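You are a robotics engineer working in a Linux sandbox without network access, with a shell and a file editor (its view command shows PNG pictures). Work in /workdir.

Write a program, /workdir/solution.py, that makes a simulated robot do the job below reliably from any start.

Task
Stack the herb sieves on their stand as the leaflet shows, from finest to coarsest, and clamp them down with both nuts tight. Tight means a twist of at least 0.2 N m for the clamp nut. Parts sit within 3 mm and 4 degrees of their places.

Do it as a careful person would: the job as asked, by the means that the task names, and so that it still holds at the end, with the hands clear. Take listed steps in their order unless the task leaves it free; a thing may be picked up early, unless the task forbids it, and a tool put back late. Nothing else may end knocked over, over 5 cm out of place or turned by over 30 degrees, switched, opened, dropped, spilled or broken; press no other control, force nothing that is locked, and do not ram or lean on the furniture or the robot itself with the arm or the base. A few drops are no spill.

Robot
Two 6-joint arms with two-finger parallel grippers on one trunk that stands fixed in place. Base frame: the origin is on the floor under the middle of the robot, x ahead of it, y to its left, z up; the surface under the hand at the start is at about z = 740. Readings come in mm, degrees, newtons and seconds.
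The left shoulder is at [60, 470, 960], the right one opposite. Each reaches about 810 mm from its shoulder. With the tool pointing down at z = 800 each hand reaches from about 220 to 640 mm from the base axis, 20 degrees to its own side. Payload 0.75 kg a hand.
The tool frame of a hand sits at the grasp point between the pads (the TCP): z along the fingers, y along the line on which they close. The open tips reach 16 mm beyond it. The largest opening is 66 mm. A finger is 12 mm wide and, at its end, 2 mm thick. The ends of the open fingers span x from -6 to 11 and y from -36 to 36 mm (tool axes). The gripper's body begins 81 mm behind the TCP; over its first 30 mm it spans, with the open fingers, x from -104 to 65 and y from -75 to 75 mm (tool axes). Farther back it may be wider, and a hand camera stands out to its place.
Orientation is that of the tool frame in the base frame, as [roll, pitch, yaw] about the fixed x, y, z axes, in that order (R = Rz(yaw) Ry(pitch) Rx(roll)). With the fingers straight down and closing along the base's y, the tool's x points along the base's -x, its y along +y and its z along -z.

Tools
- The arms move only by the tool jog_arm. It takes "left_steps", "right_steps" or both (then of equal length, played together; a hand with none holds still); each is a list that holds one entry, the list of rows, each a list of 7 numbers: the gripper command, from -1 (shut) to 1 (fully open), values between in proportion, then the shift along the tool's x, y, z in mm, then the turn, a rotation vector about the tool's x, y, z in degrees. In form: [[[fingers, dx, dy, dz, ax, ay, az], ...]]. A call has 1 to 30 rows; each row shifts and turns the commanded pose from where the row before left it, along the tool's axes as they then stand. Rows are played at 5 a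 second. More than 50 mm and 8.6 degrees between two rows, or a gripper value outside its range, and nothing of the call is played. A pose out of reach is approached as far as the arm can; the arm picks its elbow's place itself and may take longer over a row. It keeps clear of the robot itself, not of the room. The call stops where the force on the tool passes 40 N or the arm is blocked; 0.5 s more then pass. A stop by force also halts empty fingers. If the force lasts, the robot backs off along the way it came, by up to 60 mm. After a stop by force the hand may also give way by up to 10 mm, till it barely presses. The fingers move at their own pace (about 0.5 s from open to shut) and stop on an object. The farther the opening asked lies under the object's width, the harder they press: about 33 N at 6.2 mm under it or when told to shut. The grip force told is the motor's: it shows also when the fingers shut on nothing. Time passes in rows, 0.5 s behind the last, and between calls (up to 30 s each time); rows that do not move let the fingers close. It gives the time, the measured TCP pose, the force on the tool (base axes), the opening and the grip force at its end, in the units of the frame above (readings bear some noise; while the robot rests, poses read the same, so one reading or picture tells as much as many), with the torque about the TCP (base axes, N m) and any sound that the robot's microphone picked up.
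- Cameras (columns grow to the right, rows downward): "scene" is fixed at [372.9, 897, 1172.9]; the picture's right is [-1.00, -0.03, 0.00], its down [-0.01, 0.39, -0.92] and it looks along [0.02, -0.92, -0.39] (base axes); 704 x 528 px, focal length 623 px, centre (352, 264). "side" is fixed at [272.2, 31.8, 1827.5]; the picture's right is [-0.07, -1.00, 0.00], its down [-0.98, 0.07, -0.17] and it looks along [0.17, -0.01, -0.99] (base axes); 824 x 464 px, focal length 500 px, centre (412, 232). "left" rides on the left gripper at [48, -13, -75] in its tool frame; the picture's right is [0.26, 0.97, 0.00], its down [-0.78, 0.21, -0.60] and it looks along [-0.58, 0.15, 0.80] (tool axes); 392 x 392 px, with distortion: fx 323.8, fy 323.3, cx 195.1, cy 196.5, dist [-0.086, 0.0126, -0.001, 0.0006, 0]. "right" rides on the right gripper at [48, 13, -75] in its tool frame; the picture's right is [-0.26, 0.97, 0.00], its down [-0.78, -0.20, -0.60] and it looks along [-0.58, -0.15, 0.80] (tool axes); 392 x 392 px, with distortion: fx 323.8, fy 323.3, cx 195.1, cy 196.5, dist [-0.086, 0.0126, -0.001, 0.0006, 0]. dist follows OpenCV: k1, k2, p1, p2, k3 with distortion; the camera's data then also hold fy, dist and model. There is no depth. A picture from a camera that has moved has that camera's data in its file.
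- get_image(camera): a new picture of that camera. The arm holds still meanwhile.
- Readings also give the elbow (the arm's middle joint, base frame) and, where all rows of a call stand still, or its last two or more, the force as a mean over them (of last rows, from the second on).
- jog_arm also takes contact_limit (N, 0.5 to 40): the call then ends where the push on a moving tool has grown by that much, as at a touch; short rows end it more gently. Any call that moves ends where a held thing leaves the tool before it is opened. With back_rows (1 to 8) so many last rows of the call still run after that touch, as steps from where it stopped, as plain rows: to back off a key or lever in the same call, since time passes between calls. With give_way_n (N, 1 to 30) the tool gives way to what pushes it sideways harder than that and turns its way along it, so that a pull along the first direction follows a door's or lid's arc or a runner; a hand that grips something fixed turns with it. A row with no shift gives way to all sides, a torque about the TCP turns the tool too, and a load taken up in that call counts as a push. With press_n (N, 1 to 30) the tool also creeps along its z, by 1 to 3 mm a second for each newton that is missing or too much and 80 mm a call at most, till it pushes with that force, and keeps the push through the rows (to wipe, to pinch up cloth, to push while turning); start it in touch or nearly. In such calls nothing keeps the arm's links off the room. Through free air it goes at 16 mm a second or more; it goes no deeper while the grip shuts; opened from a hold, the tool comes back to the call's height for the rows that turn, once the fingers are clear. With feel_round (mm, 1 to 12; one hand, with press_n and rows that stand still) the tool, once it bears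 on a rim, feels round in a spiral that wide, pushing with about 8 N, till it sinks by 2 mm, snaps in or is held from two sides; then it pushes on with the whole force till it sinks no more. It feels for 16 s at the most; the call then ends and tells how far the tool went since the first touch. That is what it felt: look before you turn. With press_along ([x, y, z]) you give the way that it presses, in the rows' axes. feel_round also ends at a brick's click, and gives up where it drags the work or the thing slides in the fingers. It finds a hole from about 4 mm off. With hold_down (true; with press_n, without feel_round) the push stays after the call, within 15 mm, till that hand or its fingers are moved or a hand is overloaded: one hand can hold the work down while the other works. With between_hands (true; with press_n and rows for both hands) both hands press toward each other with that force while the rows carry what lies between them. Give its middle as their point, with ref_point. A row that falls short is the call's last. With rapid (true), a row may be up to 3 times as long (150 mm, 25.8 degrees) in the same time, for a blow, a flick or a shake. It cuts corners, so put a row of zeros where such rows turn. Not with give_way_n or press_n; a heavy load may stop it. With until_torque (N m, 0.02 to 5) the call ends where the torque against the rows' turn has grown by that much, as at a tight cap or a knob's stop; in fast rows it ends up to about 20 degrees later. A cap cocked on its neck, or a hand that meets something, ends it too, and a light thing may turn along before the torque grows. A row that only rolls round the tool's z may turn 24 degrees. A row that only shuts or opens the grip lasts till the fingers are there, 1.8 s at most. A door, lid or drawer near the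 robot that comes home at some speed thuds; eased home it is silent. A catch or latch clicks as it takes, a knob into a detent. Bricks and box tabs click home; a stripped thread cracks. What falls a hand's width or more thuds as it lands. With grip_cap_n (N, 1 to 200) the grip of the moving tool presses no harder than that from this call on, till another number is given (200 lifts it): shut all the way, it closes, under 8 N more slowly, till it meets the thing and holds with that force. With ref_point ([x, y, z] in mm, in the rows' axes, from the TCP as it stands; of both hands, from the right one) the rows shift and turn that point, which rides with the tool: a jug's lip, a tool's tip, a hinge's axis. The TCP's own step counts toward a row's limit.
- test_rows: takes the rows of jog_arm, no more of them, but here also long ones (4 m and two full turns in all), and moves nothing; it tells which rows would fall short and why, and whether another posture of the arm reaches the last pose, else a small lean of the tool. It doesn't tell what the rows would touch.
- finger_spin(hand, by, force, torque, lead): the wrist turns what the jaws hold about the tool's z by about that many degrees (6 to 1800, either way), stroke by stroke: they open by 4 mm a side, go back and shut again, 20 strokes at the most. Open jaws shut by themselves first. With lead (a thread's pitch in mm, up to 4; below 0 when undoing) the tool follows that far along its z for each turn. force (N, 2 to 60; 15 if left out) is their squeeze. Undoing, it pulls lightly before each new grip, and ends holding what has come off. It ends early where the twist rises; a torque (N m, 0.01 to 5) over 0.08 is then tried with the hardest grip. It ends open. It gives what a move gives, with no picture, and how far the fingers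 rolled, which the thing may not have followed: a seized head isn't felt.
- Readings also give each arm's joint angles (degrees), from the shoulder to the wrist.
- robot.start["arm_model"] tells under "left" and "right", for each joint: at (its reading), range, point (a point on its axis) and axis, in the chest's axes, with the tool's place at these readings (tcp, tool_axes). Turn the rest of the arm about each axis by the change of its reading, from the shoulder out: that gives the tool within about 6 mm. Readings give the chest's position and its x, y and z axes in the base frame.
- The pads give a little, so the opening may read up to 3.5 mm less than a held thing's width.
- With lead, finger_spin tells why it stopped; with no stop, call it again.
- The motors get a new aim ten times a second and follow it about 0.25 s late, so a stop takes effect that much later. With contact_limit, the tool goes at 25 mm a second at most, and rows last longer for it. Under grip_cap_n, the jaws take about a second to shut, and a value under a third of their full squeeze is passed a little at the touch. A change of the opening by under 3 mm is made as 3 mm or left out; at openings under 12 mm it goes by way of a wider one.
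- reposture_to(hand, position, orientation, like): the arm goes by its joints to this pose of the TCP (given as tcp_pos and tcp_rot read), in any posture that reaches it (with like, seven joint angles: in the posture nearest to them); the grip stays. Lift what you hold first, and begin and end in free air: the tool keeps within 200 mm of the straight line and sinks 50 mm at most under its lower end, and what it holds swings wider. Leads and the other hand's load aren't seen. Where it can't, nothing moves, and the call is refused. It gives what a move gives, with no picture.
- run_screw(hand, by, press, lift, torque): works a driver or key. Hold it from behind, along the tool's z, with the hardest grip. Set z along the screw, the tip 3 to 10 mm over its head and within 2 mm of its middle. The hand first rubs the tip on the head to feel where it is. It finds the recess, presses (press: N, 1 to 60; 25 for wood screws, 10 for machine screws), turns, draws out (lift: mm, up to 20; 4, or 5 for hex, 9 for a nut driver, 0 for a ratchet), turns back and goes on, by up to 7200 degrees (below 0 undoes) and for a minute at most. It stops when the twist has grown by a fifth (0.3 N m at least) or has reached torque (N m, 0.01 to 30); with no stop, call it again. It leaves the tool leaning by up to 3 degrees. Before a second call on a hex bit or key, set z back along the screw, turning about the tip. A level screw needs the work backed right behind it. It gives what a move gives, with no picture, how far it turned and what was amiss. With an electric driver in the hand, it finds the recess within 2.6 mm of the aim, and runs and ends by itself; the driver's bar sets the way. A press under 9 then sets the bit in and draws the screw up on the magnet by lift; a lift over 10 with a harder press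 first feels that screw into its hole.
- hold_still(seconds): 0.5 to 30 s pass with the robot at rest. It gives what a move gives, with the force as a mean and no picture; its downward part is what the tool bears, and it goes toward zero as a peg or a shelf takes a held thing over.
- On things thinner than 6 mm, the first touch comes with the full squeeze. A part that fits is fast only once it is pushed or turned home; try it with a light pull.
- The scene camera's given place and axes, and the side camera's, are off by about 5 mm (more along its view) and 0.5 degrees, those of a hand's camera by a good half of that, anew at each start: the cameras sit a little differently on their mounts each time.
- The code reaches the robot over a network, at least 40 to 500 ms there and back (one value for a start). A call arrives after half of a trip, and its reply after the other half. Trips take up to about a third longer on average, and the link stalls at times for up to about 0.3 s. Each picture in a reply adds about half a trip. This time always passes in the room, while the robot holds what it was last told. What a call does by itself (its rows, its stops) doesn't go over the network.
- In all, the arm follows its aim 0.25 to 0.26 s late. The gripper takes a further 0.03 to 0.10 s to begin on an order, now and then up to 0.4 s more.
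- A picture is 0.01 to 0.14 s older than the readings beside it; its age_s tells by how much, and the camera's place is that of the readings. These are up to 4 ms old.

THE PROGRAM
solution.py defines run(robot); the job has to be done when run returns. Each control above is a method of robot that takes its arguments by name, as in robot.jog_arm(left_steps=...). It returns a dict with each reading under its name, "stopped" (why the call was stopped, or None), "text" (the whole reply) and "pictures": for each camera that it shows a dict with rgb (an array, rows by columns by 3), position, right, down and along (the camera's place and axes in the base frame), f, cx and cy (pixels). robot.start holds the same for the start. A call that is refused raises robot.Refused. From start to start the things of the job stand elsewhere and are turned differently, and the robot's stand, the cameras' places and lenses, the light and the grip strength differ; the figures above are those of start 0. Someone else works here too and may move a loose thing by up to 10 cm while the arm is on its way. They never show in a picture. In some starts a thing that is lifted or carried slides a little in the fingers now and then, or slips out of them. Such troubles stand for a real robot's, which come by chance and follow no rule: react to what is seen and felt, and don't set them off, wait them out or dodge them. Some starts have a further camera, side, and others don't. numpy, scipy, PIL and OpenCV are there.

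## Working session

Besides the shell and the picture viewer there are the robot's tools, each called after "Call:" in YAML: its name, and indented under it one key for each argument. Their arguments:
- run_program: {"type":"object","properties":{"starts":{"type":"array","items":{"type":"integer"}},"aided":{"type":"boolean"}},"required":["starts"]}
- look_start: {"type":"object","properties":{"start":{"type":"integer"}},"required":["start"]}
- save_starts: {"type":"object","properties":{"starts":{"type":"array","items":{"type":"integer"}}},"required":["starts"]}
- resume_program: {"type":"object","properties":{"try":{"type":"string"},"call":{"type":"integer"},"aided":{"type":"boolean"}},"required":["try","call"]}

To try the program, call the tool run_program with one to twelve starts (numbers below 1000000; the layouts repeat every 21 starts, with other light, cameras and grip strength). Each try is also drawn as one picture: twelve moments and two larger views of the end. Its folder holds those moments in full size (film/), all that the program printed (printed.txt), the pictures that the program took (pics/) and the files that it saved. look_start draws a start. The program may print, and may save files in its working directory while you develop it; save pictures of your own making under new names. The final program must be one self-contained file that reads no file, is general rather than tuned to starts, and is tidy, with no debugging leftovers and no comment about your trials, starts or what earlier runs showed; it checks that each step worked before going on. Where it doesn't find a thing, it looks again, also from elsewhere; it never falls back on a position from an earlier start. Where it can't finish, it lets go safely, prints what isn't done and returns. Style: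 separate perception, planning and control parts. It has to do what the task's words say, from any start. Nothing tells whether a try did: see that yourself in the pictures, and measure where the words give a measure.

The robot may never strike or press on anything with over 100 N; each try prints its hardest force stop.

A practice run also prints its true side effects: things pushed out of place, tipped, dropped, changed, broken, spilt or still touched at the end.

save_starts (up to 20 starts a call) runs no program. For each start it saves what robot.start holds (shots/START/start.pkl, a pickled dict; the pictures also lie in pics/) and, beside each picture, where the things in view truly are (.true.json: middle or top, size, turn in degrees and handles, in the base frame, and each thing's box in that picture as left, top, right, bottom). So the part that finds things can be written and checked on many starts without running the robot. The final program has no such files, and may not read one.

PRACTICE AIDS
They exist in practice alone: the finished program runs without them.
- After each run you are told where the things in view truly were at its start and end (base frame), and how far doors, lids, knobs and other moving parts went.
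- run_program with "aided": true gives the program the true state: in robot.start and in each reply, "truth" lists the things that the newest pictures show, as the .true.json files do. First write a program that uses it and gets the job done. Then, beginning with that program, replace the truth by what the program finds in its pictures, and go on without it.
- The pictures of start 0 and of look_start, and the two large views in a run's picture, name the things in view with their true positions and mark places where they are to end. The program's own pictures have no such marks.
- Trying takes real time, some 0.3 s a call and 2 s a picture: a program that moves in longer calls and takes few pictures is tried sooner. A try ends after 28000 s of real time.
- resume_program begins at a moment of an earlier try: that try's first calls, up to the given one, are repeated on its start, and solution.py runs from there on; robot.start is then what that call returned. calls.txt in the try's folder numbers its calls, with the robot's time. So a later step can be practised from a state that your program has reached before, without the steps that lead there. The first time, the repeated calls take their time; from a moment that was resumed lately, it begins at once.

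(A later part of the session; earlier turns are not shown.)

```bash
cd /workdir && cat src/p4_job.py | head -520
```

```text
# ---------------------------------------------------------------------------------------------
# The job: looking
# ---------------------------------------------------------------------------------------------

SURVEY = [  # left-hand poses (place, heading, tilt) that look over the table from well above the rods
    ((300, 250, 1080), 0, -10), ((300, 130, 1060), -30, -10), ((400, 200, 1060), -30, 20), ((480, 170, 1030), 60, 10),
    ((420, 330, 1070), 0, 15), ((520, 420, 1020), -70, 20), ((420, 440, 1060), 15, -5), ((300, 470, 1080), 20, -10)]
REST = ((290, 400, 1020), 0, 10)
SLIDE = (2.5, 0.7, 2.5, 2, 6, 2)  # how a part may sit off its place in the fingers
SLIPS = [(along, 0, out, 0, swung, 0) for swung in (0, 9, -9, 20, -20) for out in (0, 5) for along in (0, 3, -3)[:1 if swung else 3]]
ALIGNED = {  # how exactly a part must hover over its seat (shift and turn)
    "ring": (0.6, 0.6, 1.2, 1.0, 1.0, 6.0), "bar": (0.4, 0.4, 1.2, 0.8, 0.8, 0.3), "nut": (0.4, 0.4, 1.2, 1.2, 1.2, 10.0)}
HOME = {"ring": 4.5, "bar": 2.4, "nut": 4.0}  # from this height over its seat a part that is let go sinks in by itself
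NUT_OPENING, STROKE = 50.0, 300.0
TIGHT, TIGHT_ENOUGH = 0.34, 0.29  # N m as the wrist reads it, of which its own friction makes some 0.05
TRIES = 6


def mirrored(arm, place, heading, tilt):
    side = arm.model.side
    return tool_pose((place[0], place[1] * side, place[2]), heading * side, tilt)


def above(matrix, height):
    return shift(z=height) @ matrix


def highest(kind, place):
    """How high the edge, or the hole, that is least far in stands in a part's pose."""
    if kind == "bar":
        return place[2, 3] + ROD_OFFSET * abs(place[2, 0])
    return place[2, 3] + (NUT_RADIUS if kind == "nut" else RING_RADIUS) * math.sin(math.radians(lean_of(place)))


def sits_right(kind, seat, place):
    return apart(seat, place) < 3.5 and lean_of(place) < 3 and highest(kind, place) < seat[2, 3] + (2.5 if kind == "bar" else 4)


@contextlib.contextmanager
def on_trial(thing, move):
    """Counts a failure against the move's arm and grip, so that the next plan rather takes others."""
    try:
        yield
    except Failure:
        thing.failed[move.arm.name, move.grip.tilt, move.grip.side] += 1
        raise


class Job:
    def __init__(self, robot):
        self.rig, self.world = Rig(robot), World()
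        self.arms = self.rig.arms
        self.held = {arm: None for arm in self.arms}
        self.home = None  # where the stand stood before it was drawn near

    def space(self, arm, others=None):
        """The room that an arm has to travel in."""
        thing, grip = self.held[arm] or (None, None)
        others = self.rig.other(arm).balls() if others is None else others
        return Space(self.world, arm.model, others, max(arm.opening, 3), grip and grip.load(), None, thing)

    def work_space(self, arm, touching=()):
        """The room that an arm has to put down what it holds. The other arm can get out of the way."""
        thing, grip = self.held[arm]
        return Space(self.world, arm.model, None, grip.opening, grip.load(), touching, thing)

    def travel(self, arm, tool):
        """Goes to a tool pose by a clear way. The other arm makes room if it has to, and is free to."""
        goal, other = arm.model.solve(tool), self.rig.other(arm)
        if goal is None:
            raise Failure(f"the {arm.name} arm cannot reach far enough")
        way = None
        if gap_between(other.balls(), np.vstack(arm.model.balls(goal, WIDE_OPEN))) > 30:
            way = self.space(arm).route(arm.joints(), goal)
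        if way is None and (self.held[other] or other.asked_opening != SHUT):
            self.rest(other)
        self.follow(arm, way or self.space(arm).route(arm.joints(), goal))

    def follow(self, arm, way):
        if way is None:
            raise Failure(f"there is no clear way for the {arm.name} arm")
        for joints in way:
            self.rig.move({arm: [joints]}, FAST * (0.7 if self.held[arm] else 1))

    def rest(self, arm):
        self.follow(arm, self.space(arm).route(arm.joints(), arm.model.solve(mirrored(arm, *REST))))

    def survey(self):
        """Looks over the table with both hands, finds the things and calibrates the arms on them."""
        taken = {arm: [] for arm in self.arms}
        for look in SURVEY:
            self.rig.move({arm: [arm.model.solve(mirrored(arm, *look))] for arm in self.arms})
            for arm in self.arms:
                taken[arm].append(self.rig.picture(arm))
        views, fingers, slacks = [], [], []
        for arm in self.arms:
            arm.wood = wood_colour([picture["rgb"] for picture, _, _ in taken[arm]])
            views += [self.rig.view(arm, picture) for picture in taken[arm]]
            fingers.append(sight_fingers(views[-len(SURVEY):]))
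            slacks += arm.model.slacks() + fingers[-1].chain[-1:]
        calibrate(views, slacks, fingers, SIEVES, calibrated=False)
        for closer in (True, False):
            self.world.things = [Thing(kind, place) for kind, place, _ in calibrate(views, slacks, fingers, SHAPES, True)]
            self.world.map_table(views)
            if closer:
                views += [view for arm in self.arms for view in self.close_views(arm)]
        for kind in (collections.Counter([*SHAPES, "nut"]) - collections.Counter(t.kind for t in self.world.things)).elements():
            thing = Thing(kind, standing(OPEN_GROUND, 0))
            self.search(thing)
            self.world.things.append(thing)
            self.world.map_table(views)

    def close_views(self, arm):
        """Views of the nearest things from low down and from all sides, in postures like those of the work."""
        things = [thing for thing in self.world.things if thing.kind in SIEVES + ("stand",)]
        things.sort(key=lambda thing: np.linalg.norm(thing.place[:3, 3] - [450, 150 * arm.model.side, TABLE]))
        looks = [((0, 10), (-60, -45)), ((35, 45), (30, 45)), ((0, 10), (45, 60)), ((35, 45), (-45, -30)), ((20, 30), (-15, 0, 15))]
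        views = []
        for tilts, swings in looks:
            for thing in things[len(views) % 3:][:4]:
                tool = plan_gaze(self.space(arm), thing.place[:3, 3] + [0, 0, 20], 210, tilts, swings)
                if tool is not None:
                    self.travel(arm, tool)
                    views.append(self.rig.view(arm))
                    break
        self.rest(arm)
        return views

    def confirm(self, arm, thing):
        """Whether a thing close under the hand is still in its place, which is then known more exactly."""
        slack = Slack(3, 3, 0.7, 0.3, 0.3, 2 * (thing.kind in OBLONG))
        sighting = Sighting(self.rig.view(arm), DETAILS[thing.kind], [thing.place, slack])
        home_in([sighting], [slack], 16)
        report("confirm", thing.kind, [sighting], place_of(sighting))
        if shown_well(sighting):
            thing.place = level(place_of(sighting)) if thing.on_table() else place_of(sighting)
        return shown_well(sighting)

    def spot(self, arm, thing):
        """Looks for a thing anywhere on the table from where the hand is, and notes its place."""
        if thing.kind == "stand" and self.world.stack():
            place = find_stack(self.rig.view(arm), self.seats())
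            if place is not None:
                self.world.place_stand(place @ turn(2, 180 * round((yaw_of(thing.place) - yaw_of(place)) / 180)))
            return place is not None
        twins = [other for other in self.world.things if other is not thing and other.kind == thing.kind]
        seen = [sighting for _, sighting in detect(self.rig.view(arm), [thing.kind])
                if all(apart(place_of(sighting), twin.place) > 20 for twin in twins)]
        if seen:
            thing.place = level(place_of(max(seen, key=Sighting.hits)))
        return bool(seen)

    def search(self, thing):
        """Looks for a thing round its last place, then all over the table."""
        arms = sorted(self.arms, key=lambda arm: -arm.model.side * thing.place[1, 3])
        for arm in arms:
            self.rig.set_fingers([arm], WIDE_OPEN)
            tools = [plan_gaze(self.space(arm), thing.place[:3, 3], 340, (0, 15, 30), swings) for swings in ((-45, -30), (0,), (30, 45))]
            for tool in [tool for tool in tools if tool is not None] + [mirrored(arm, *look) for look in SURVEY]:
                self.travel(arm, tool)
                if self.spot(arm, thing):
                    return
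        raise Failure(f"the {thing.kind} is not to be found")

    # -----------------------------------------------------------------------------------------
    # The job: taking and setting down
    # -----------------------------------------------------------------------------------------

    def take(self, thing, move):
        """Grips a thing on the table and lifts it."""
        arm, grip, planned = move.arm, move.grip, thing.place
        self.rig.set_fingers([arm], grip.opening)
        self.travel(arm, off(move.pick, grip.way_down()[-1]))
        if not self.confirm(arm, thing):
            self.search(thing)
            if apart(thing.place, planned) > 6:
                raise Failure(f"the {thing.kind} has moved")
            self.rig.set_fingers([arm], grip.opening)
            self.travel(arm, off(move.pick, grip.way_down()[-1]))
        turned_by = wrap(yaw_of(thing.place) - yaw_of(planned), 180) * (thing.kind == "bar")
        tool = grip.at(thing.place, yaw_of(move.pick @ inverse(grip.tool)) + turned_by)
        self.rig.slide(arm, above(tool, 22))
        self.rig.settle(arm, above(tool, 22), np.eye(4), (1.5, 1.5, 3, 2, 2, 2), 3)
        self.grasp(arm, thing, grip, tool)
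        self.rig.slide(arm, above(tool, LIFT))
        self.check_grip(arm)

    def grasp(self, arm, thing, grip, tool):
        self.rig.slide(arm, tool, SLOW)
        self.rig.settle(arm, tool, np.eye(4), (1.0, 1.0, 1.2, 1.2, 1.2, 1.2), 4)
        self.rig.set_fingers([arm], SHUT)
        self.held[arm] = thing, grip
        self.check_grip(arm)

    def holds(self, arm):
        _, grip = self.held[arm]
        return max(1.0, grip.width - 4) < arm.opening < grip.width + 3

    def check_grip(self, arm):
        if not self.holds(arm):
            raise Failure(f"the {arm.name} hand does not hold the {self.held[arm][0].kind}")

    def in_hand(self, arm):
        """The held part's pose in the tool's frame, as the hand's own camera sees it."""
        (thing, grip), view, slack = self.held[arm], self.rig.view(arm), Slack(*SLIDE)
        sighting = Sighting(view, DETAILS[thing.kind], view.hand + [slack, inverse(grip.tool)])
        home_in_from(SLIPS, [sighting], [slack])
        report("hand", thing.kind, [sighting], place_of(sighting))
        return compose(sighting.chain[-2:]) if shown_well(sighting, share=0.6, least=15) else inverse(grip.tool)

    def let_go(self, arm, opening):
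        self.rig.set_fingers([arm], opening)
        self.held[arm] = None
        self.rig.slide(arm, above(arm.tool(), 22), SLOW)

    def set_down(self, arm, place):
        """Stands the held thing on the table."""
        thing, grip = self.held[arm]
        cost, tool = grip.best(self.work_space(arm), place, UPWARD)
        if cost == math.inf:
            raise Failure(f"the {thing.kind} cannot be set down there")
        self.travel(arm, above(tool, LIFT))
        self.check_grip(arm)
        thing.place = level(tool @ inverse(grip.tool))
        holding = self.in_hand(arm)
        if arm.model.solve(thing.place @ inverse(holding)) is not None:
            tool = thing.place @ inverse(holding)
        self.rig.slide(arm, above(tool, 8))
        self.rig.settle(arm, above(tool, 8), holding, (3, 3, 1.5, 1.5, 1.5, 5), 3)
        self.rig.slide(arm, above(tool, -1), SLOW, free=False)
        self.let_go(arm, grip.opening)
        self.rig.slide(arm, above(tool, LIFT))

    def put_aside(self, arm):
        """Stands the held thing on the nearest free spot."""
        thing, grip = self.held[arm]
        self.set_down(arm, plan_spot(self.work_space(arm), thing, grip, arm.tool()))

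    # -----------------------------------------------------------------------------------------
    # The job: stacking
    # -----------------------------------------------------------------------------------------

    def post_watcher(self, watcher, target, others, swings=range(-40, 41, 10)):
        """Brings a free hand to where it sees a target from the side, clear of the balls that the other arm will fill."""
        self.rig.set_fingers([watcher], WIDE_OPEN)
        for distance in (190, 220, 260, 320):
            tool = plan_gaze(self.space(watcher, others), target, distance, (30, 38), swings)
            if tool is not None:
                self.travel(watcher, tool)
                return
        raise Failure("there is no place from which to watch the stack")

    def seats(self, without=None):
        return [(thing.kind, thing.seat) for thing in self.world.stack() if thing is not without]

    def watch_stack(self, height):
        """Brings both hands to where they see the stack at a height over the table."""
        target = transform(self.world.one("stand").place, (0, 0, height))
        for arm in self.arms:
            self.post_watcher(arm, target, np.array([[target[0] - back, target[1] - 90 * arm.model.side, target[2] + back, 70] for back in (100, 200)]))

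    def stack_fit(self, arms, without=None):
        """A fit, still to be done, of the stack to new views from these hands."""
        views = [self.rig.view(arm) for arm in arms]
        views = [view.behind(*self.rig.other(arm).finger_hulls()) for arm, view in zip(arms, views)]
        return StackFit(views, self.world.one("stand").place, self.seats(without))

    def sight_stand(self, arms):
        seen = self.stack_fit(arms)
        good = seen.find()
        report("stand", "stand", seen.sightings, compose(seen.stand))
        if not good:
            self.world.one("stand").lost = True
            raise Failure("the stand is not in its place")
        self.world.place_stand(compose(seen.stand))

    def sight_held(self, arm, shapes=DETAILS):
        """Fits the stack and the part held over it to new views from both hands."""
        thing, grip = self.held[arm]
        self.check_grip(arm)
        seen, slack = self.stack_fit([arm, self.rig.other(arm)]), Slack(*SLIDE)
        good = seen.find((thing.kind, shapes[thing.kind], seen.views[0].hand + [slack, inverse(grip.tool)]), slack, SLIPS)
        report("held", thing.kind, seen.sightings, seen.place(), "stand", compose(seen.stand))
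        if not good:
            raise Failure(f"the {thing.kind} does not show over the stand")
        self.world.place_stand(compose(seen.stand))
        return seen

    def aim_tool(self, arm, seen, goal):
        """The tool's pose that brings the held part, as it was just seen, to a goal in the stand's frame."""
        return compose(seen.stand) @ goal @ inverse(seen.place()) @ arm.tool()

    def steer(self, arm, seen, goal, tolerances):
        tool, holding = self.aim_tool(arm, seen, goal), inverse(arm.tool()) @ seen.place()
        if np.linalg.norm(difference(arm.tool(), tool)) > 4:
            self.rig.slide(arm, tool, SLOW)
        self.rig.settle(arm, tool, holding, tolerances)

    def hover(self, arm, goal, tolerances):
        """Steers the held part till the cameras show it at a goal in the stand's frame."""
        seen = self.sight_held(arm)
        for _ in range(3):
            if within(difference(seen.on_stand(), goal), tolerances * 1.6):
                break
            self.steer(arm, seen, goal, tolerances)
            seen = self.sight_held(arm)
        return seen

    def press_in(self, arm, seen, goal, radius, sway=0.0, pivot=(0, 0, 0)):
        """Lowers the held part to a goal in the stand's frame. What goes onto the rods is stirred meanwhile."""
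        tool = self.aim_tool(arm, seen, goal)
        if self.held[arm][0].kind in CLAMP:
            self.rig.stir(arm, tool, radius, sway, transform(seen.place(), pivot))
        else:
            self.rig.slide(arm, tool, SLOW / 2, free=False)

    def insert(self, arm, seat):
        """Lowers the held part, which is just over the stack or partly on it, into its seat."""
        kind = self.held[arm][0].kind
        family = kind if kind in CLAMP else "ring"
        entry, aligned = ENTRIES.get(kind, SKIRT_HEIGHT), np.array(ALIGNED[family])
        seen, depth, swept = self.sight_held(arm), 1.0, True
        for _ in range(9):
            place = seen.on_stand()
            height, yaw = highest(kind, place) - seat[2, 3], yaw_of(place)
            goal = seat @ turn(2, yaw - wrap(yaw, 180) * (kind == "bar"))
            note("  in", round(height, 1), difference(goal, place))
            if kind in STACK_ORDER[1:]:  # it keeps within the ring below, as near to the stand's axis as may be
                goal[:2, 3] = 0.35 * seen.on_stand(1)[:2, 3]
            if height < HOME[family]:
                if family == "ring" and apart(place, seat) > 1.2:
                    self.steer(arm, seen, above(goal, 1.5), aligned)
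                return
            if height < entry - 2.5:
                depth -= 0.7
                self.press_in(arm, seen, above(goal, depth), 2.5 if kind == "bar" else 0.5, 1.5 * (kind == "bar"))
            elif kind == "bar" and 2 * (place[2, 3] - seat[2, 3]) - height < entry - 4 and not swept:  # one end is on its rod
                swept = True
                self.press_in(arm, seen, above(goal, entry - 6), 0.8, 3.5, (-ROD_OFFSET * np.sign(place[2, 0]), 0, 0))
            else:
                self.steer(arm, seen, above(goal, entry + 9), aligned * 3)
                seen, swept = self.hover(arm, above(goal, entry + 3), aligned), False
                self.press_in(arm, seen, above(goal, entry - 7), 2.5, 1.5)
            seen = self.sight_held(arm, NESTED)
        raise Failure(f"the {kind} does not go in")

    def sight_part(self, thing, seat, arms, slack):
        """Fits the stack, with a part that lies near a seat on it, to new views. Gives the fit, or None."""
        seen = self.stack_fit(arms, without=thing)
        good = seen.find((thing.kind, NESTED[thing.kind], seen.stand + [seat, slack]), slack, SLIPS[:1])
        report("seated", thing.kind, seen.sightings, seen.place(), "stand", compose(seen.stand))
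        if good:
            self.world.place_stand(compose(seen.stand))
        return seen if good else None

    def spot_on_stack(self, thing, arms):
        """Looks for a part that was let go over its seat. Notes where it lies, and whether it sits right."""
        for loose in (1, 2.5):
            seen = self.sight_part(thing, thing.aim, arms, Slack(*np.array((2, 2, 2.5, 2.5, 2.5, thing.kind == "bar")) * loose))
            if seen:
                thing.place = seen.place()
                thing.seat = thing.aim.copy() if sits_right(thing.kind, thing.aim, seen.on_stand()) else None
                return True
        return False

    def make_handy(self, thing, later):
        """Takes a thing to another spot on the table, if it is in the way or will be much easier to mount from there."""
        for _ in range(3):
            move = plan_relay(self.world, later, self.arms, thing)
            if move is None:
                return
            note("carry", thing.kind, move.arm.name, move.grip.tilt, move.drop[:2, 3])
            self.take(thing, move)
            with on_trial(thing, move):
                self.set_down(move.arm, move.drop @ inverse(move.grip.tool))

    def mount(self, thing):
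        """Puts one part into its seat on the stand."""
        if thing.seat is not None:
            return
        self.make_handy(thing, self.world)
        move = plan_mounting(self.world, self.arms, thing)
        if move.cost == math.inf:
            raise Failure(f"no hand can bring the {thing.kind} to its place")
        note(thing.kind, move.arm.name, move.grip.tilt, move.grip.side)
        arm, watcher = move.arm, self.rig.other(move.arm)
        self.take(thing, move)
        way = [arm.model.solve(tool) for tool in move.waypoints()]
        seat = self.world.one("stand").place @ thing.aim
        if thing.kind == "bar":  # only from along the bar does it show whether both holes are over their rods
            self.post_watcher(watcher, transform(seat, (0, 0, ENTRIES["bar"] + 12)), move.balls(), (-20, -10, 0))
        else:
            self.post_watcher(watcher, transform(seat, (0, 0, 12)), move.balls())
        self.sight_stand([watcher])
        self.travel(arm, move.waypoints()[-1])
        self.check_grip(arm)
        thing.failed[arm.name, move.grip.tilt, move.grip.side] += 1
        self.rig.move({arm: way[-2::-1]}, STEADY)
        for left in (2, 1, 0):
            self.insert(arm, thing.aim)
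            tool = arm.tool()
            self.let_go(arm, move.grip.opening - 6)
            thing.place = self.world.one("stand").place @ thing.aim
            thing.lost = not self.spot_on_stack(thing, [arm, watcher])
            if not left or thing.lost or thing.seat is not None or thing.kind != "bar":
                break
            self.grasp(arm, thing, move.grip, tool)
        self.rig.move({arm: way[1:]}, STEADY)
        if thing.seat is None:
            raise Failure(f"the {thing.kind} does not sit right")

    def stack_part(self, kind):
        self.mount(self.world.one(kind))

    # -----------------------------------------------------------------------------------------
    # The job: moving the stand
    # -----------------------------------------------------------------------------------------

    @contextlib.contextmanager
    def rods_held(self, grips):
        """Keeps each of these hands shut on its own rod. Grips are tool poses in the stand's frame."""
        stand = self.world.one("stand")
        self.rig.set_fingers(list(grips), ROD_OPENING)
        for arm, grip in grips.items():
            self.travel(arm, off(stand.place @ grip, ROD_WAY))
        self.sight_stand(list(grips))
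        try:
            for arm, grip in grips.items():
                self.rig.slide(arm, stand.place @ grip, SLOW)
                self.rig.settle(arm, stand.place @ grip, np.eye(4), (1.0, 1.0, 2, 1.5, 1.5, 1.5), 4)
            self.rig.set_fingers(list(grips), SHUT)
            if not all(ROD_RADIUS < arm.opening < 3 * ROD_RADIUS for arm in grips):
                raise Failure("a hand missed its rod")
            yield
        finally:
            self.rig.ease(grips)
            self.rig.set_fingers(list(grips), ROD_OPENING)
            self.rig.move({arm: arm.line(off(arm.tool(), ROD_WAY)) for arm in grips}, SLOW)

    def draw(self, place):
        """Slides the stand, whose rods both hands hold, to a place. The soft arms must aim somewhat beyond it."""
        stand, beyond = self.world.one("stand"), np.zeros(6)
        grips = {arm: inverse(stand.place) @ arm.tool() for arm in self.arms}
        for _ in range(4):
            aim = standing(*(place[:2, 3] + beyond[:2]), TABLE + 2, yaw_of(place) + beyond[5])
            try:
                self.rig.move({arm: arm.line(aim @ grips[arm]) for arm in self.arms}, SLOW, free=False)
            finally:
                self.world.place_stand(stand_between(grips, stand.place))
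            error = difference(stand.place, place)
            note("  draw", error)
            if within(error, np.array((2.5, 2.5, 1, 1, 1, 2))):
                return
            beyond = np.clip(beyond + 0.8 * error, -12, 12)

    def haul(self, goal):
        """Draws the stand over the table with a hand on each rod."""
        stand = self.world.one("stand")
        for done in range(5):
            if within(difference(stand.place, goal), np.array((8, 8, 1, 1, 1, 5)) * max(1, done - 0.5)):
                return
            place, grips = plan_haul(self.world, self.arms, goal)
            note("haul", place[:2, 3], [(int(g[2, 3]), round(lean_of(g @ TOOL_DOWN))) for g in grips.values()])
            with self.rods_held(grips):
                self.draw(place)
            self.sight_stand(self.arms)
        raise Failure("the stand does not follow the hands")

    def nuts(self):
        """For each arm the nut that goes onto the rod on its side."""
        nuts = sorted((thing for thing in self.world.things if thing.kind == "nut"), key=lambda nut: -nut.place[1, 3])
        if nuts[0].aim is None:
            for arm, nut in zip(self.arms, nuts):
                nut.aim = above(own_rod(arm, self.world.one("stand").place), LEVELS["nut"])
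        return {arm: max(nuts, key=lambda nut: nut.aim[0, 3] * own_rod(arm, self.world.one("stand").place)[0, 3]) for arm in self.arms}

    def bring_near(self):
        """Clears the way and draws the stand to where the hands reach over its rods."""
        stand = self.world.one("stand")
        station = standing(*STATION, yaw=90 * np.sign(stand.place[1, 0]))
        self.home = stand.place if self.home is None else self.home
        self.world.keep_clear = [Thing("stand", place) for place in track(stand.place, station)]
        self.nuts()
        for thing in sorted(self.world.things, key=lambda thing: -len(thing.posts())):
            if thing is not stand and (thing.kind in CLAMP or in_the_way(self.world, thing) or apart(thing.place, station) < PLATE_LENGTH):
                self.make_handy(thing, self.world.with_stand_at(station))
                if in_the_way(self.world, thing):
                    raise Failure(f"the {thing.kind} cannot be moved out of the way")
        self.haul(station)
        self.world.keep_clear = []

    def put_back(self):
        self.haul(self.home)

    # -----------------------------------------------------------------------------------------
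    # The job: the nuts
    # -----------------------------------------------------------------------------------------

    def mount_nut(self, arm):
        self.mount(self.nuts()[arm])

    def grip_nut(self, arm, nut, spin, centre):
        """Turns the open hand back to a spin of its wrist and shuts it on a nut. Gives the level at which the nut shows."""
        self.rig.set_fingers([arm], NUT_OPENING)
        self.rig.roll(arm, spin - arm.read_joints[5], 23)
        seen = self.sight_part(nut, nut.seat, [arm, self.rig.other(arm)], Slack(0.3, 0.3, 2, 0.5, 0.5, 0))
        if not seen:
            raise Failure("a nut does not show on its rod")
        tool = over_nut(seen.place(), yaw_of(arm.tool() @ TOOL_DOWN), centre) @ inverse(compose(seen.views[0].hand)) @ arm.tool()
        if np.linalg.norm(difference(arm.tool(), tool)) > 4:
            self.rig.slide(arm, tool, SLOW)
        self.rig.settle(arm, tool, np.eye(4), (0.5, 0.5, 0.8, 1, 1, 10), 5)
        self.rig.set_fingers([arm], SHUT)
        if abs(arm.opening - 2 * NUT_RADIUS) > 3:
            raise Failure("a hand missed its nut")
        return seen.on_stand()[2, 3]

    def run_down(self, arm, nut):
        """Spins a nut down its thread in long strokes, till it is about to meet the bar."""
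        for _ in range(14):
```

```bash
cd /workdir && cat src/p4_job.py | sed -n 520,660p; cat dev/wrap.py; cat dev/build.sh dev/resume.sh dev/ed.py
```

```text
        for _ in range(14):
            if nut.seat[2, 3] < NUT_DOWN + 0.1:
                return
            height = max(nut.seat[2, 3], self.grip_nut(arm, nut, -STROKE / 2, 0.0) - 3.5)
            start = arm.read_joints[5]
            twist = self.rig.roll(arm, min(STROKE, (height - NUT_DOWN) / THREAD_PITCH * 360), 20, until_torque=0.22)
            height -= (arm.read_joints[5] - start) / 360 * THREAD_PITCH
            note("  run", round(height, 1), twist)
            nut.seat[2, 3] = NUT_DOWN if twist is None and height < NUT_DOWN + 2 else height
        raise Failure("a nut does not run down its thread")

    def tighten(self, arm, nut):
        """Turns a nut on in small steps, till the wrist feels enough twist. Takes a new grip where the pads slip."""
        for regrips in range(10):
            if self.grip_nut(arm, nut, -60, PAD_MIDDLE) > NUT_DOWN + 4:
                nut.seat[2, 3] += 3
                raise Failure("a nut is not down on the bar")
            start, twists = arm.tool() @ shift(PAD_MIDDLE), [0.0]
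            for _ in range(14):
                twists.append(self.rig.roll(arm, 20 if twists[-1] < 0.13 else 10, 6, PAD_MIDDLE))
                note("  twist", twists[-1], arm.opening, apart(arm.tool() @ shift(PAD_MIDDLE), start))
                if twists[-1] is None:
                    break
                if np.mean(twists[-2:]) >= (TIGHT if regrips < 5 else TIGHT_ENOUGH):
                    return
                if twists[-1] < max(twists) - 0.12 or apart(arm.tool() @ shift(PAD_MIDDLE), start) > 2.5 or arm.read_joints[5] > 120:
                    break
        raise Failure("a nut does not come tight")

    def screw(self, arm, tight):
        """Runs a nut down, and tightens it if asked, while the other hand holds the stand still."""
        nut, other = self.nuts()[arm], self.rig.other(arm)
        grip = plan_rod_grip(self.world, other, [self.world.one("stand").place])
        if grip is None:
            raise Failure("no hand can hold the stand still")
        with self.rods_held({other: grip}):
            self.rig.set_fingers([arm], NUT_OPENING)
            self.travel(arm, above(over_nut(nut.place, bearing(nut.place[:3, 3] - arm.model.shoulder()) + STROKE / 2), 30))
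            try:
                self.run_down(arm, nut)
                if tight:
                    self.tighten(arm, nut)
            finally:
                self.rig.set_fingers([arm], NUT_OPENING)
                self.rig.slide(arm, above(arm.tool(), 40))

    # -----------------------------------------------------------------------------------------
    # The job: its steps, and going on after a mishap
    # -----------------------------------------------------------------------------------------

    def inspect(self):
        """Looks whether every part is still in its seat."""
        self.watch_stack(LEVELS["orange"])
        seen = self.stack_fit(self.arms)
        good = seen.find()
        report("end", "stand", seen.sightings, compose(seen.stand))
        note("end", [difference(seat, seen.on_stand(index)).round(1).tolist() for index, (_, seat) in enumerate(self.seats())])
        if not good or not all(sits_right(kind, seat, seen.on_stand(index)) for index, (kind, seat) in enumerate(self.seats())):
            raise Failure("the stack does not look right")

    def clear_hands(self):
        for arm in self.arms:
            self.rest(arm)

    def steps(self):
        """The job's steps, each as its name, what does it and that one's arguments."""
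        left, right = self.arms
        return [("find the parts", self.survey), ("draw the stand near", self.bring_near),
                *((f"stack the {kind}" + " sieve" * (kind in SIEVES), self.stack_part, kind) for kind in STACK_ORDER),
                ("fit the bar", self.stack_part, "bar"),
                ("fit the left nut", self.mount_nut, left), ("fit the right nut", self.mount_nut, right),
                ("run the left nut down", self.screw, left, False),  # before the other is tightened, or the bar would tilt
                ("tighten the right nut", self.screw, right, True), ("tighten the left nut", self.screw, left, True),
                ("put the stand back", self.put_back), ("check the stack", self.inspect), ("take the hands away", self.clear_hands)]

    def free_hands(self):
        """Sets down what the hands still hold, and marks as lost what has slipped out of them."""
        for arm in self.arms:
            if self.held[arm] and self.holds(arm):
                thing, grip = self.held[arm]
                place, clear = arm.tool() @ inverse(grip.tool), TABLE + LIFT
                if apart(place, self.world.one("stand").place) < ROD_OFFSET + NUT_RADIUS:
                    clear = TABLE + thing.aim[2, 3] + ENTRIES.get(thing.kind, SKIRT_HEIGHT) + 16
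                self.rig.slide(arm, above(arm.tool(), max(0.0, clear - place[2, 3])), SLOW)
                self.put_aside(arm)
            elif self.held[arm]:
                thing, grip = self.held[arm]
                thing.place, thing.lost, self.held[arm] = level(arm.tool() @ inverse(grip.tool)), True, None
                self.rig.set_fingers([arm], grip.opening)

    def recover(self):
        """Frees both hands and finds again what was lost."""
        self.free_hands()
        for thing in self.world.things:
            if thing.lost:
                if thing.aim is not None and apart(thing.place, self.world.one("stand").place) < 100:
                    self.watch_stack(thing.aim[2, 3] + 12)
                    thing.lost = not self.spot_on_stack(thing, self.arms)
                if thing.lost:
                    self.search(thing)
                thing.lost = False

    def persist(self, step, *arguments):
        """Does a step, and after a mishap tidies up and tries it again."""
        for left in range(TRIES, 0, -1):
            try:
                self.recover()
                return step(*arguments)
            except Failure as failure:
                note("  !", failure)
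                if left == 1:
                    raise

    def give_up(self):
        for step in (self.free_hands, self.clear_hands):
            with contextlib.suppress(Failure):
                step()


def run(robot):
    job = begin(robot)
    steps = job.steps()
    for count, (_, *step) in enumerate(steps):
        if count < job.done: continue
        try:
            job.persist(*step)
        except Failure as failure:
            job.give_up()
            print(f"Stopped because {failure}. Not done: {', '.join(name for name, *_ in steps[count:])}.")
            return
        job.done = count + 1; checkpoint(job)
    print("The sieves are stacked and clamped.")


# ======================= development wrapper =======================
import sys as _sys, pickle as _pickle, traceback as _traceback, time as _time
class _Log:
    def __init__(s, robot): s.r=robot; s.start=robot.start; s.log=[('start',{},robot.start)]; s.Refused=robot.Refused; s.truth=None
    def __getattr__(s,n):
        if n.startswith('__'): raise AttributeError(n)
        f=getattr(s.r,n)
        def g(**k):
            o=f(**k); s.log.append((n,k,o))
            if 'truth' in o and n=='get_image': s.truth=o['truth']
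            return o
        return g
_run=run
def run(robot):
    global ROBOT
    np.set_printoptions(precision=1, suppress=True, linewidth=200)
    ROBOT=_Log(robot); t=_time.process_time()
    try: _run(ROBOT)
    except Exception: print(_traceback.format_exc()[-(200 if isinstance(_sys.exc_info()[1],Failure) else 900):])
    finally:
        _pickle.dump(ROBOT.log,open('log.pkl','wb'))
        print('calls',len(ROBOT.log)-1,'pics',sum(n=='get_image' for n,_,_ in ROBOT.log),'cpu',round(_time.process_time()-t))
_NAME={'pan':'catch pan','lid':'sieve lid','bar':'clamp bar','nut':'clamp nut','stand':'sieve stand',**{c:c+' sieve' for c in SIEVES}}
_MID={'pan':13,'lid':13.5,'bar':15.5,'nut':9,'stand':107,**{c:13 for c in SIEVES}}
def _true(kind,place):
    c=transform(place,[0,0,_MID[kind]]); T=[t for t in ROBOT.truth or [] if t['name']==_NAME[kind]]
    if not T: return None,None
    t=min(T,key=lambda t:np.linalg.norm(c-t['centre'])); return c-t['centre'],t
def report(tag,kind,sightings,place,kind2=None,place2=None):
    e,t=_true(kind,place); line=f'  {tag} {kind} '+' '.join(f'{s.hits()}/{s.expected}' for s in sightings[:1])+f' all {sum(s.hits() for s in sightings)}/{sum(s.expected for s in sightings)}'
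    if kind2:
        e2,t2=_true(kind2,place2); line+=f' rel {place[:3,3]-place2[:3,3]} lean {lean_of(inverse(place2)@place):.1f}'
        if t and t2: line+=f' | err {e-e2} tilt {t["tilt"]}'
    elif t: line+=f' | err {e} at {t["centre"]} tilt {t["tilt"]}'
    open('report.txt','a').write(f'{len(ROBOT.log)-1}'+line+'\n'); views=list({id(s.view.rgb):s.view for s in sightings}.values()); ims=[]
    for v in views:
        im=cv2.resize(v.rgb[...,::-1],None,fx=2,fy=2,interpolation=cv2.INTER_CUBIC)
        dot=lambda u,c:cv2.circle(im,tuple(int(x) for x in np.clip((u+.5)*2-.5,-1e4,1e4)*16),14,c,-1,cv2.LINE_AA,4)
        for s in sightings:
            if s.view.rgb is v.rgb:
                for _,uv,_,_ in s.outline():
                    for u in uv[s.view.shows(uv)] if len(uv) else []: dot(u,(255,255,0))
                for u in (s.edges if len(s.points) else []): dot(u,(255,0,255))
        ims.append(im)
    cv2.imwrite(f'r{len(ROBOT.log)-1:04d}_{tag}_{kind}.jpg',np.hstack(ims),[cv2.IMWRITE_JPEG_QUALITY,80])
def _plain(o):
    if isinstance(o,np.ndarray): return {'__a':o.tolist()}
    return o
class _P(_pickle.Pickler):
    def persistent_id(s,o):
        if o is ROBOT: return 'robot'
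        if isinstance(o,type) and globals().get(o.__name__) is o: return 'c:'+o.__name__
class _U(_pickle.Unpickler):
    def persistent_load(s,i): return ROBOT if i=='robot' else globals()[i[2:]]
def checkpoint(job):
    import io,zlib
    b=io.BytesIO(); _P(b,2).dump(job); open(f'cp{len(ROBOT.log)-1:04d}.bin','wb').write(zlib.compress(b.getvalue()))
    note('cp')
def note(*a):
    open('report.txt','a').write(f'{len(ROBOT.log)-1} # '+' '.join(map(str,a))+'\n')
    if a[0].strip()=='!': print(len(ROBOT.log)-1,*a)
def begin(robot):
    import io,zlib,base64
    if 'RESUME' in globals():
        return _U(io.BytesIO(zlib.decompress(base64.b64decode(RESUME[min(RESUME,key=lambda t:math.dist(t,robot.start['left_tcp_pos'] if 'left_tcp_pos' in robot.start else list(robot.start['pictures'].values())[0]['position']))])))).load()
    job=Job(robot); job.done=0
    return job
#!/bin/bash
# build.sh [extra files]: parts + extras + dev wrapper
cd /workdir; ( for f in src/p*.py "$@" dev/wrap.py; do cat $f; echo; done ) > solution.py
#!/bin/bash
# resume.sh RUN:CALL ... [extra files]: build with those checkpoints
cd /workdir; python3 - "$@" <<'P'
import sys,pickle,base64,subprocess
R={}
def key(o): return tuple(o['left_tcp_pos']) if 'left_tcp_pos' in o else tuple(map(float,list(o['pictures'].values())[0]['position']))
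for a in sys.argv[1:]:
    if ':' in a:
        run,c=a.split(':'); log=pickle.load(open(f'runs/{run}/log.pkl','rb'))
        R[tuple(next(o for _,_,o in log[int(c)::-1] if 'left_tcp_pos' in o)['left_tcp_pos'])]=base64.b64encode(open(f'runs/{run}/cp{int(c):04d}.bin','rb').read()).decode()
open('/tmp/resume.py','w').write('RESUME='+repr(R)+'\n'); print(list(R))
subprocess.run(['dev/build.sh','/tmp/resume.py']+[a for a in sys.argv[1:] if ':' not in a])
P
wc -c solution.py
def sub(p,a,b):
    p='/workdir/src/'+{0:'p0_head',1:'p1_see',2:'p2_plan',3:'p3_control',4:'p4_job'}[p]+'.py'
    s=open(p).read(); assert s.count(a)==1,(p,a,s.count(a)); open(p,'w').write(s.replace(a,b))
def between(p,a,z,b):
    p='/workdir/src/'+{0:'p0_head',1:'p1_see',2:'p2_plan',3:'p3_control',4:'p4_job'}[p]+'.py'
    s=open(p).read(); assert s.count(a)==1,(p,a,s.count(a)); i=s.index(a); j=s.index(z,i) if z else len(s); open(p,'w').write(s[:i]+b+s[j:])
```

```bash
cd /workdir && cat src/p3_control.py
```

```text
# ---------------------------------------------------------------------------------------------
# Control: moving the soft arms
# ---------------------------------------------------------------------------------------------

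FAST, STEADY, SLOW = 34.0, 14.0, 6.0  # mm in a row
ROW_TURN, ROWS_IN_CALL = 7.0, 30
SHUT = 0.0


def read_pose(reply, name):
    roll, pitch, yaw = reply[f"{name}_tcp_rot"]
    return shift(*reply[f"{name}_tcp_pos"]) @ turn(2, yaw) @ turn(1, pitch) @ turn(0, roll)


def camera_pose(picture):
    u, _, v = np.linalg.svd(np.array([picture["right"], picture["down"], picture["along"]], float).T)
    return pose(u @ v, picture["position"])


class Friction:
    """How far the command must lead each joint: a bias, and a width in the direction of motion. A Kalman filter."""

    def __init__(self):
        self.state = np.array([(0, 0.2), (-0.4, 0.75), (-0.1, 0.35), (0, 0.15), (0, 0.15), (0, 0.25)])
        self.covariance = np.array([np.diag([0.5, 0.25 * width]) ** 2 for width in self.state[:, 1]])

    def lead(self, directions):
        return self.state[:, 0] + directions * self.state[:, 1]

    def forget(self, drift):
        self.covariance[:, 0, 0] += drift ** 2
        self.covariance[:, 1, 1] += (0.1 * drift) ** 2

    def learn(self, lead, directions):
        for joint in np.flatnonzero(np.abs(directions) == 1):
            seen, covariance = np.array([1, directions[joint]]), self.covariance[joint]
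            gain = covariance @ seen / (seen @ covariance @ seen + 0.06 ** 2)
            self.state[joint] += gain * (lead[joint] - seen @ self.state[joint])
            self.covariance[joint] = covariance - np.outer(gain, seen @ covariance)
        self.state[:, 1] = np.clip(self.state[:, 1], 0.03, 1.5)


class Arm:
    """One arm's readings and the pose last commanded. Postures and poses given to it are true ones, not read ones."""

    def __init__(self, name, start):
        mount = inverse(read_pose(start, name)) @ camera_pose(start["pictures"][name])
        self.name, self.friction = name, Friction()
        self.model = Kinematics(1 if name == "left" else -1, np.array(start["chest position"], float), mount)
        self.note(start)
        self.command, self.asked_opening, self.directions = self.read_tool, WIDE_OPEN, np.zeros(6)
        self.wood, self.play = None, None

    def note(self, reply):
        self.read_tool, self.opening = read_pose(reply, self.name), reply[f"{self.name}_opening"]
        self.read_joints = backward(self.model.nominal_shoulder, self.read_tool)
        if self.read_joints is None:
            side = self.model.side
            self.read_joints = np.delete(reply[f"{self.name}_joint angles"], 2) * [-side, 1, 1, -side, 1, -side]

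    def joints(self):
        return self.read_joints + self.model.offsets()

    def tool(self):
        return self.model.tool(self.joints())

    def balls(self):
        return np.vstack(self.model.balls(self.joints(), self.opening))

    def finger_hulls(self):
        return [transform(self.tool(), finger_hull(self.opening, side)) for side in (1, -1)]

    def chain(self, read_tool):
        """The chain to the tool. Pictures taken while the arm stays put share one play."""
        self.play = self.play or Slack(0.7, 0.7, 0.7, 0.16, 0.16, 0.16)
        return self.model.chain(self.read_joints, read_tool, self.play)

    def row(self, step=(0,) * 6):
        return [2 * self.asked_opening / WIDE_OPEN - 1, *map(float, step)]

    def rows(self, postures):
        """The rows that take the arm through these postures, each joint's command leading it by its friction."""
        rows, before, self.play = [], self.joints(), None
        for joints in postures:
            self.directions, before = np.clip((joints - before) / 0.02, -1, 1), joints
            asked = forward(self.model.nominal_shoulder, joints - self.model.offsets() + self.friction.lead(self.directions))
            step = inverse(self.command) @ asked
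            parts = 1 + int(max(np.linalg.norm(step[:3, 3]) / 49, np.linalg.norm(rotation_vector(step)) / 8.5))
            for left in range(parts, 0, -1):
                step = inverse(self.command) @ asked
                step = np.r_[step[:3, 3], rotation_vector(step)] / left
                rows.append(self.row(step))
                self.command = self.command @ nudge(step)
        return rows

    def learn(self, travel):
        """After a move in free air, compares the command with the reading."""
        asked = backward(self.model.nominal_shoulder, self.command)
        self.friction.forget(0.04 + min(0.5, 0.01 * travel))
        if asked is None or np.abs(asked - self.read_joints - self.friction.lead(self.directions)).max() > 3.0:
            self.restart(self.directions)
        else:
            self.friction.learn(asked - self.read_joints, self.directions)

    def restart(self, directions=0.0):
        """Takes the command from the reading, where the robot has not kept the one that it was given."""
        self.command = forward(self.model.nominal_shoulder, self.read_joints + self.friction.lead(directions))
        self.friction.forget(0.5)

    def line(self, goal):
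        """The postures along a straight line from the present pose."""
        start = self.tool()
        count = int(math.dist(start[:3, 3], goal[:3, 3]) / 10) + 2
        return [self.model.nearest(between(start, goal, t)) for t in np.linspace(0, 1, count)[1:]]

    def correction(self, error, point, tolerances):
        """The joint step that best removes a small error at a point that rides on the tool.

        No joint stops just where it should, so only those are moved that are worth that risk.
        """
        joints, here = self.joints(), self.tool() @ point
        levers = np.array([difference(here, self.model.tool(joints + step) @ point) for step in np.eye(6) * 0.1]).T
        levers, error = 10 * levers / tolerances[:, None], error / tolerances
        risks = (levers ** 2).sum(0) * (0.05 + 0.12 * self.friction.state[:, 1]) ** 2
        options = []
        for chosen in list(itertools.product((0, 1), repeat=6))[1:]:
            some = levers * chosen
            step = np.linalg.solve(some.T @ some + 0.02 * np.eye(6), some.T @ error)
            options.append((((some @ step - error) ** 2).sum() + risks @ chosen, step))
        return min(options, key=lambda option: option[0])[1]


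def paced(paths, speed):
    """For each arm one posture per row along its path, all in step and with a gentle start and end."""
    fine, lengths = {}, {}
    for arm, postures in paths.items():
        corners = [arm.joints(), *postures]
        pieces = np.linspace(0, 1, max(1, 12 // len(postures)) + 1)[1:]
        fine[arm] = np.array([corners[0]] + [a + (b - a) * t for a, b in zip(corners, corners[1:]) for t in pieces])
        tools = [arm.model.tool(joints) for joints in fine[arm]]
        steps = np.array([difference(a, b) for a, b in zip(tools, tools[1:])])
        rows = np.maximum(np.linalg.norm(steps[:, :3], axis=1) / speed, np.linalg.norm(steps[:, 3:], axis=1) / min(ROW_TURN, speed / 2))
        lengths[arm] = np.r_[0, np.cumsum(rows + 1e-6)]
    count = math.ceil(max(length[-1] for length in lengths.values())) + 2
    pace = np.minimum(np.minimum(np.arange(count) + 0.5, count - np.arange(count) - 0.5), 2)
    shares = np.cumsum(pace) / pace.sum()
    return {arm: np.array([np.interp(shares * lengths[arm][-1], lengths[arm], joint) for joint in fine[arm].T]).T for arm in paths}


class Rig:
    """Both arms and their cameras."""

    def __init__(self, robot):
        self.robot = robot
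        self.arms = [Arm(name, robot.start) for name in ("left", "right")]

    def other(self, arm):
        return self.arms[arm is self.arms[0]]

    def call(self, tool, **arguments):
        try:
            reply = getattr(self.robot, tool)(**arguments)
        except self.robot.Refused as refusal:
            for arm in self.arms:
                arm.restart()
            raise Failure(f"a call was refused: {refusal}") from refusal
        for arm in self.arms:
            arm.note(reply)
        return reply

    def play(self, rows):
        """Plays each arm's rows. A stop by force is a failure."""
        count = max(map(len, rows.values()))
        rows = {arm: own + [arm.row()] * (count - len(own)) for arm, own in rows.items()}
        for first in range(0, count, ROWS_IN_CALL):
            reply = self.call("jog_arm", **{f"{arm.name}_steps": [own[first:first + ROWS_IN_CALL]] for arm, own in rows.items()})
            if reply["stopped"]:
                for arm in rows:
                    arm.restart()
                raise Failure(f"a move was stopped: {reply['stopped']}")

    def step(self, postures, free=True):
        """Goes through one posture per row. Free says that the hands end up touching nothing."""
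        starts = {arm: arm.joints() for arm in postures}
        self.play({arm: arm.rows(own) + [arm.row()] for arm, own in postures.items()})
        if free:
            for arm, start in starts.items():
                arm.learn(np.abs(arm.joints() - start).max())

    def move(self, paths, speed=FAST, free=True):
        self.step(paced(paths, speed), free)

    def slide(self, arm, goal, speed=STEADY, free=True):
        self.move({arm: arm.line(goal)}, speed, free)

    def ease(self, arms):
        """Tells the arms to be where they are, so that they stop pulling at what they hold."""
        self.step({arm: [arm.joints()] for arm in arms}, free=False)

    def stir(self, arm, goal, radius, sway, pivot):
        """Sinks to a goal, circling and swaying about a pivot ever wider, so that a part that bears on an edge finds its hole."""
        start, postures = arm.tool(), []
        for t in np.linspace(0, 1, 29)[1:]:
            aside = radius * t * turn(2, 3 * 360 * t)[:3, 0]
            swayed = shift(*(pivot + aside)) @ turn(2, sway * t * math.sin(4 * math.pi * t)) @ shift(*-pivot)
            postures.append(arm.model.nearest(swayed @ between(start, goal, min(1.0, 2.5 * t))))
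        self.step({arm: postures + [arm.model.nearest(goal)]}, free=False)

    def settle(self, arm, goal, point, tolerances, tries=8):
        """Works the tool onto a goal, till a point that rides on it is within the tolerances (shift and turn)."""
        for left in range(tries, -1, -1):
            error = difference(arm.tool() @ point, goal @ point)
            if within(error, tolerances):
                return True
            if left:
                self.step({arm: [arm.joints() + arm.correction(error, point, np.array(tolerances, float))]})
        return False

    def roll(self, arm, angle, pace, centre=0.0, **limit):
        """Turns the wrist clockwise, about a line that lies so far along the pads.

        Gives the twist that it meets at the end (N m), or None if it was stopped on the way.
        """
        count = math.ceil(abs(angle) / pace) or 1
        rows = [arm.row((0, 0, 0, 0, 0, angle / count))] * count + [arm.row()] * 2
        about = {"ref_point": [centre, 0.0, 0.0]} if centre else {}
        reply = self.call("jog_arm", **{f"{arm.name}_steps": [rows]}, **about, **limit)
        arm.command, arm.play = arm.command @ shift(centre) @ turn(2, angle) @ shift(-centre), None
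        if reply["stopped"]:
            arm.restart()
            return None
        return -float(np.dot(reply[f"{arm.name}_wrist_torque"], arm.tool()[:3, 2]))

    def set_fingers(self, arms, opening):
        for arm in arms:
            arm.asked_opening = opening
        self.play({arm: [arm.row()] * 2 for arm in arms})

    def picture(self, arm):
        """A picture from a hand's camera, with the chain that leads to that hand and the fingers' opening."""
        picture = self.robot.get_image(camera=arm.name)["pictures"][arm.name]
        return picture, arm.chain(camera_pose(picture) @ inverse(arm.model.mount[1])), arm.opening

    def view(self, arm, taken=None):
        picture, hand, opening = taken or self.picture(arm)
        return View(picture, arm.wood, hand, arm.model.mount, opening)
```

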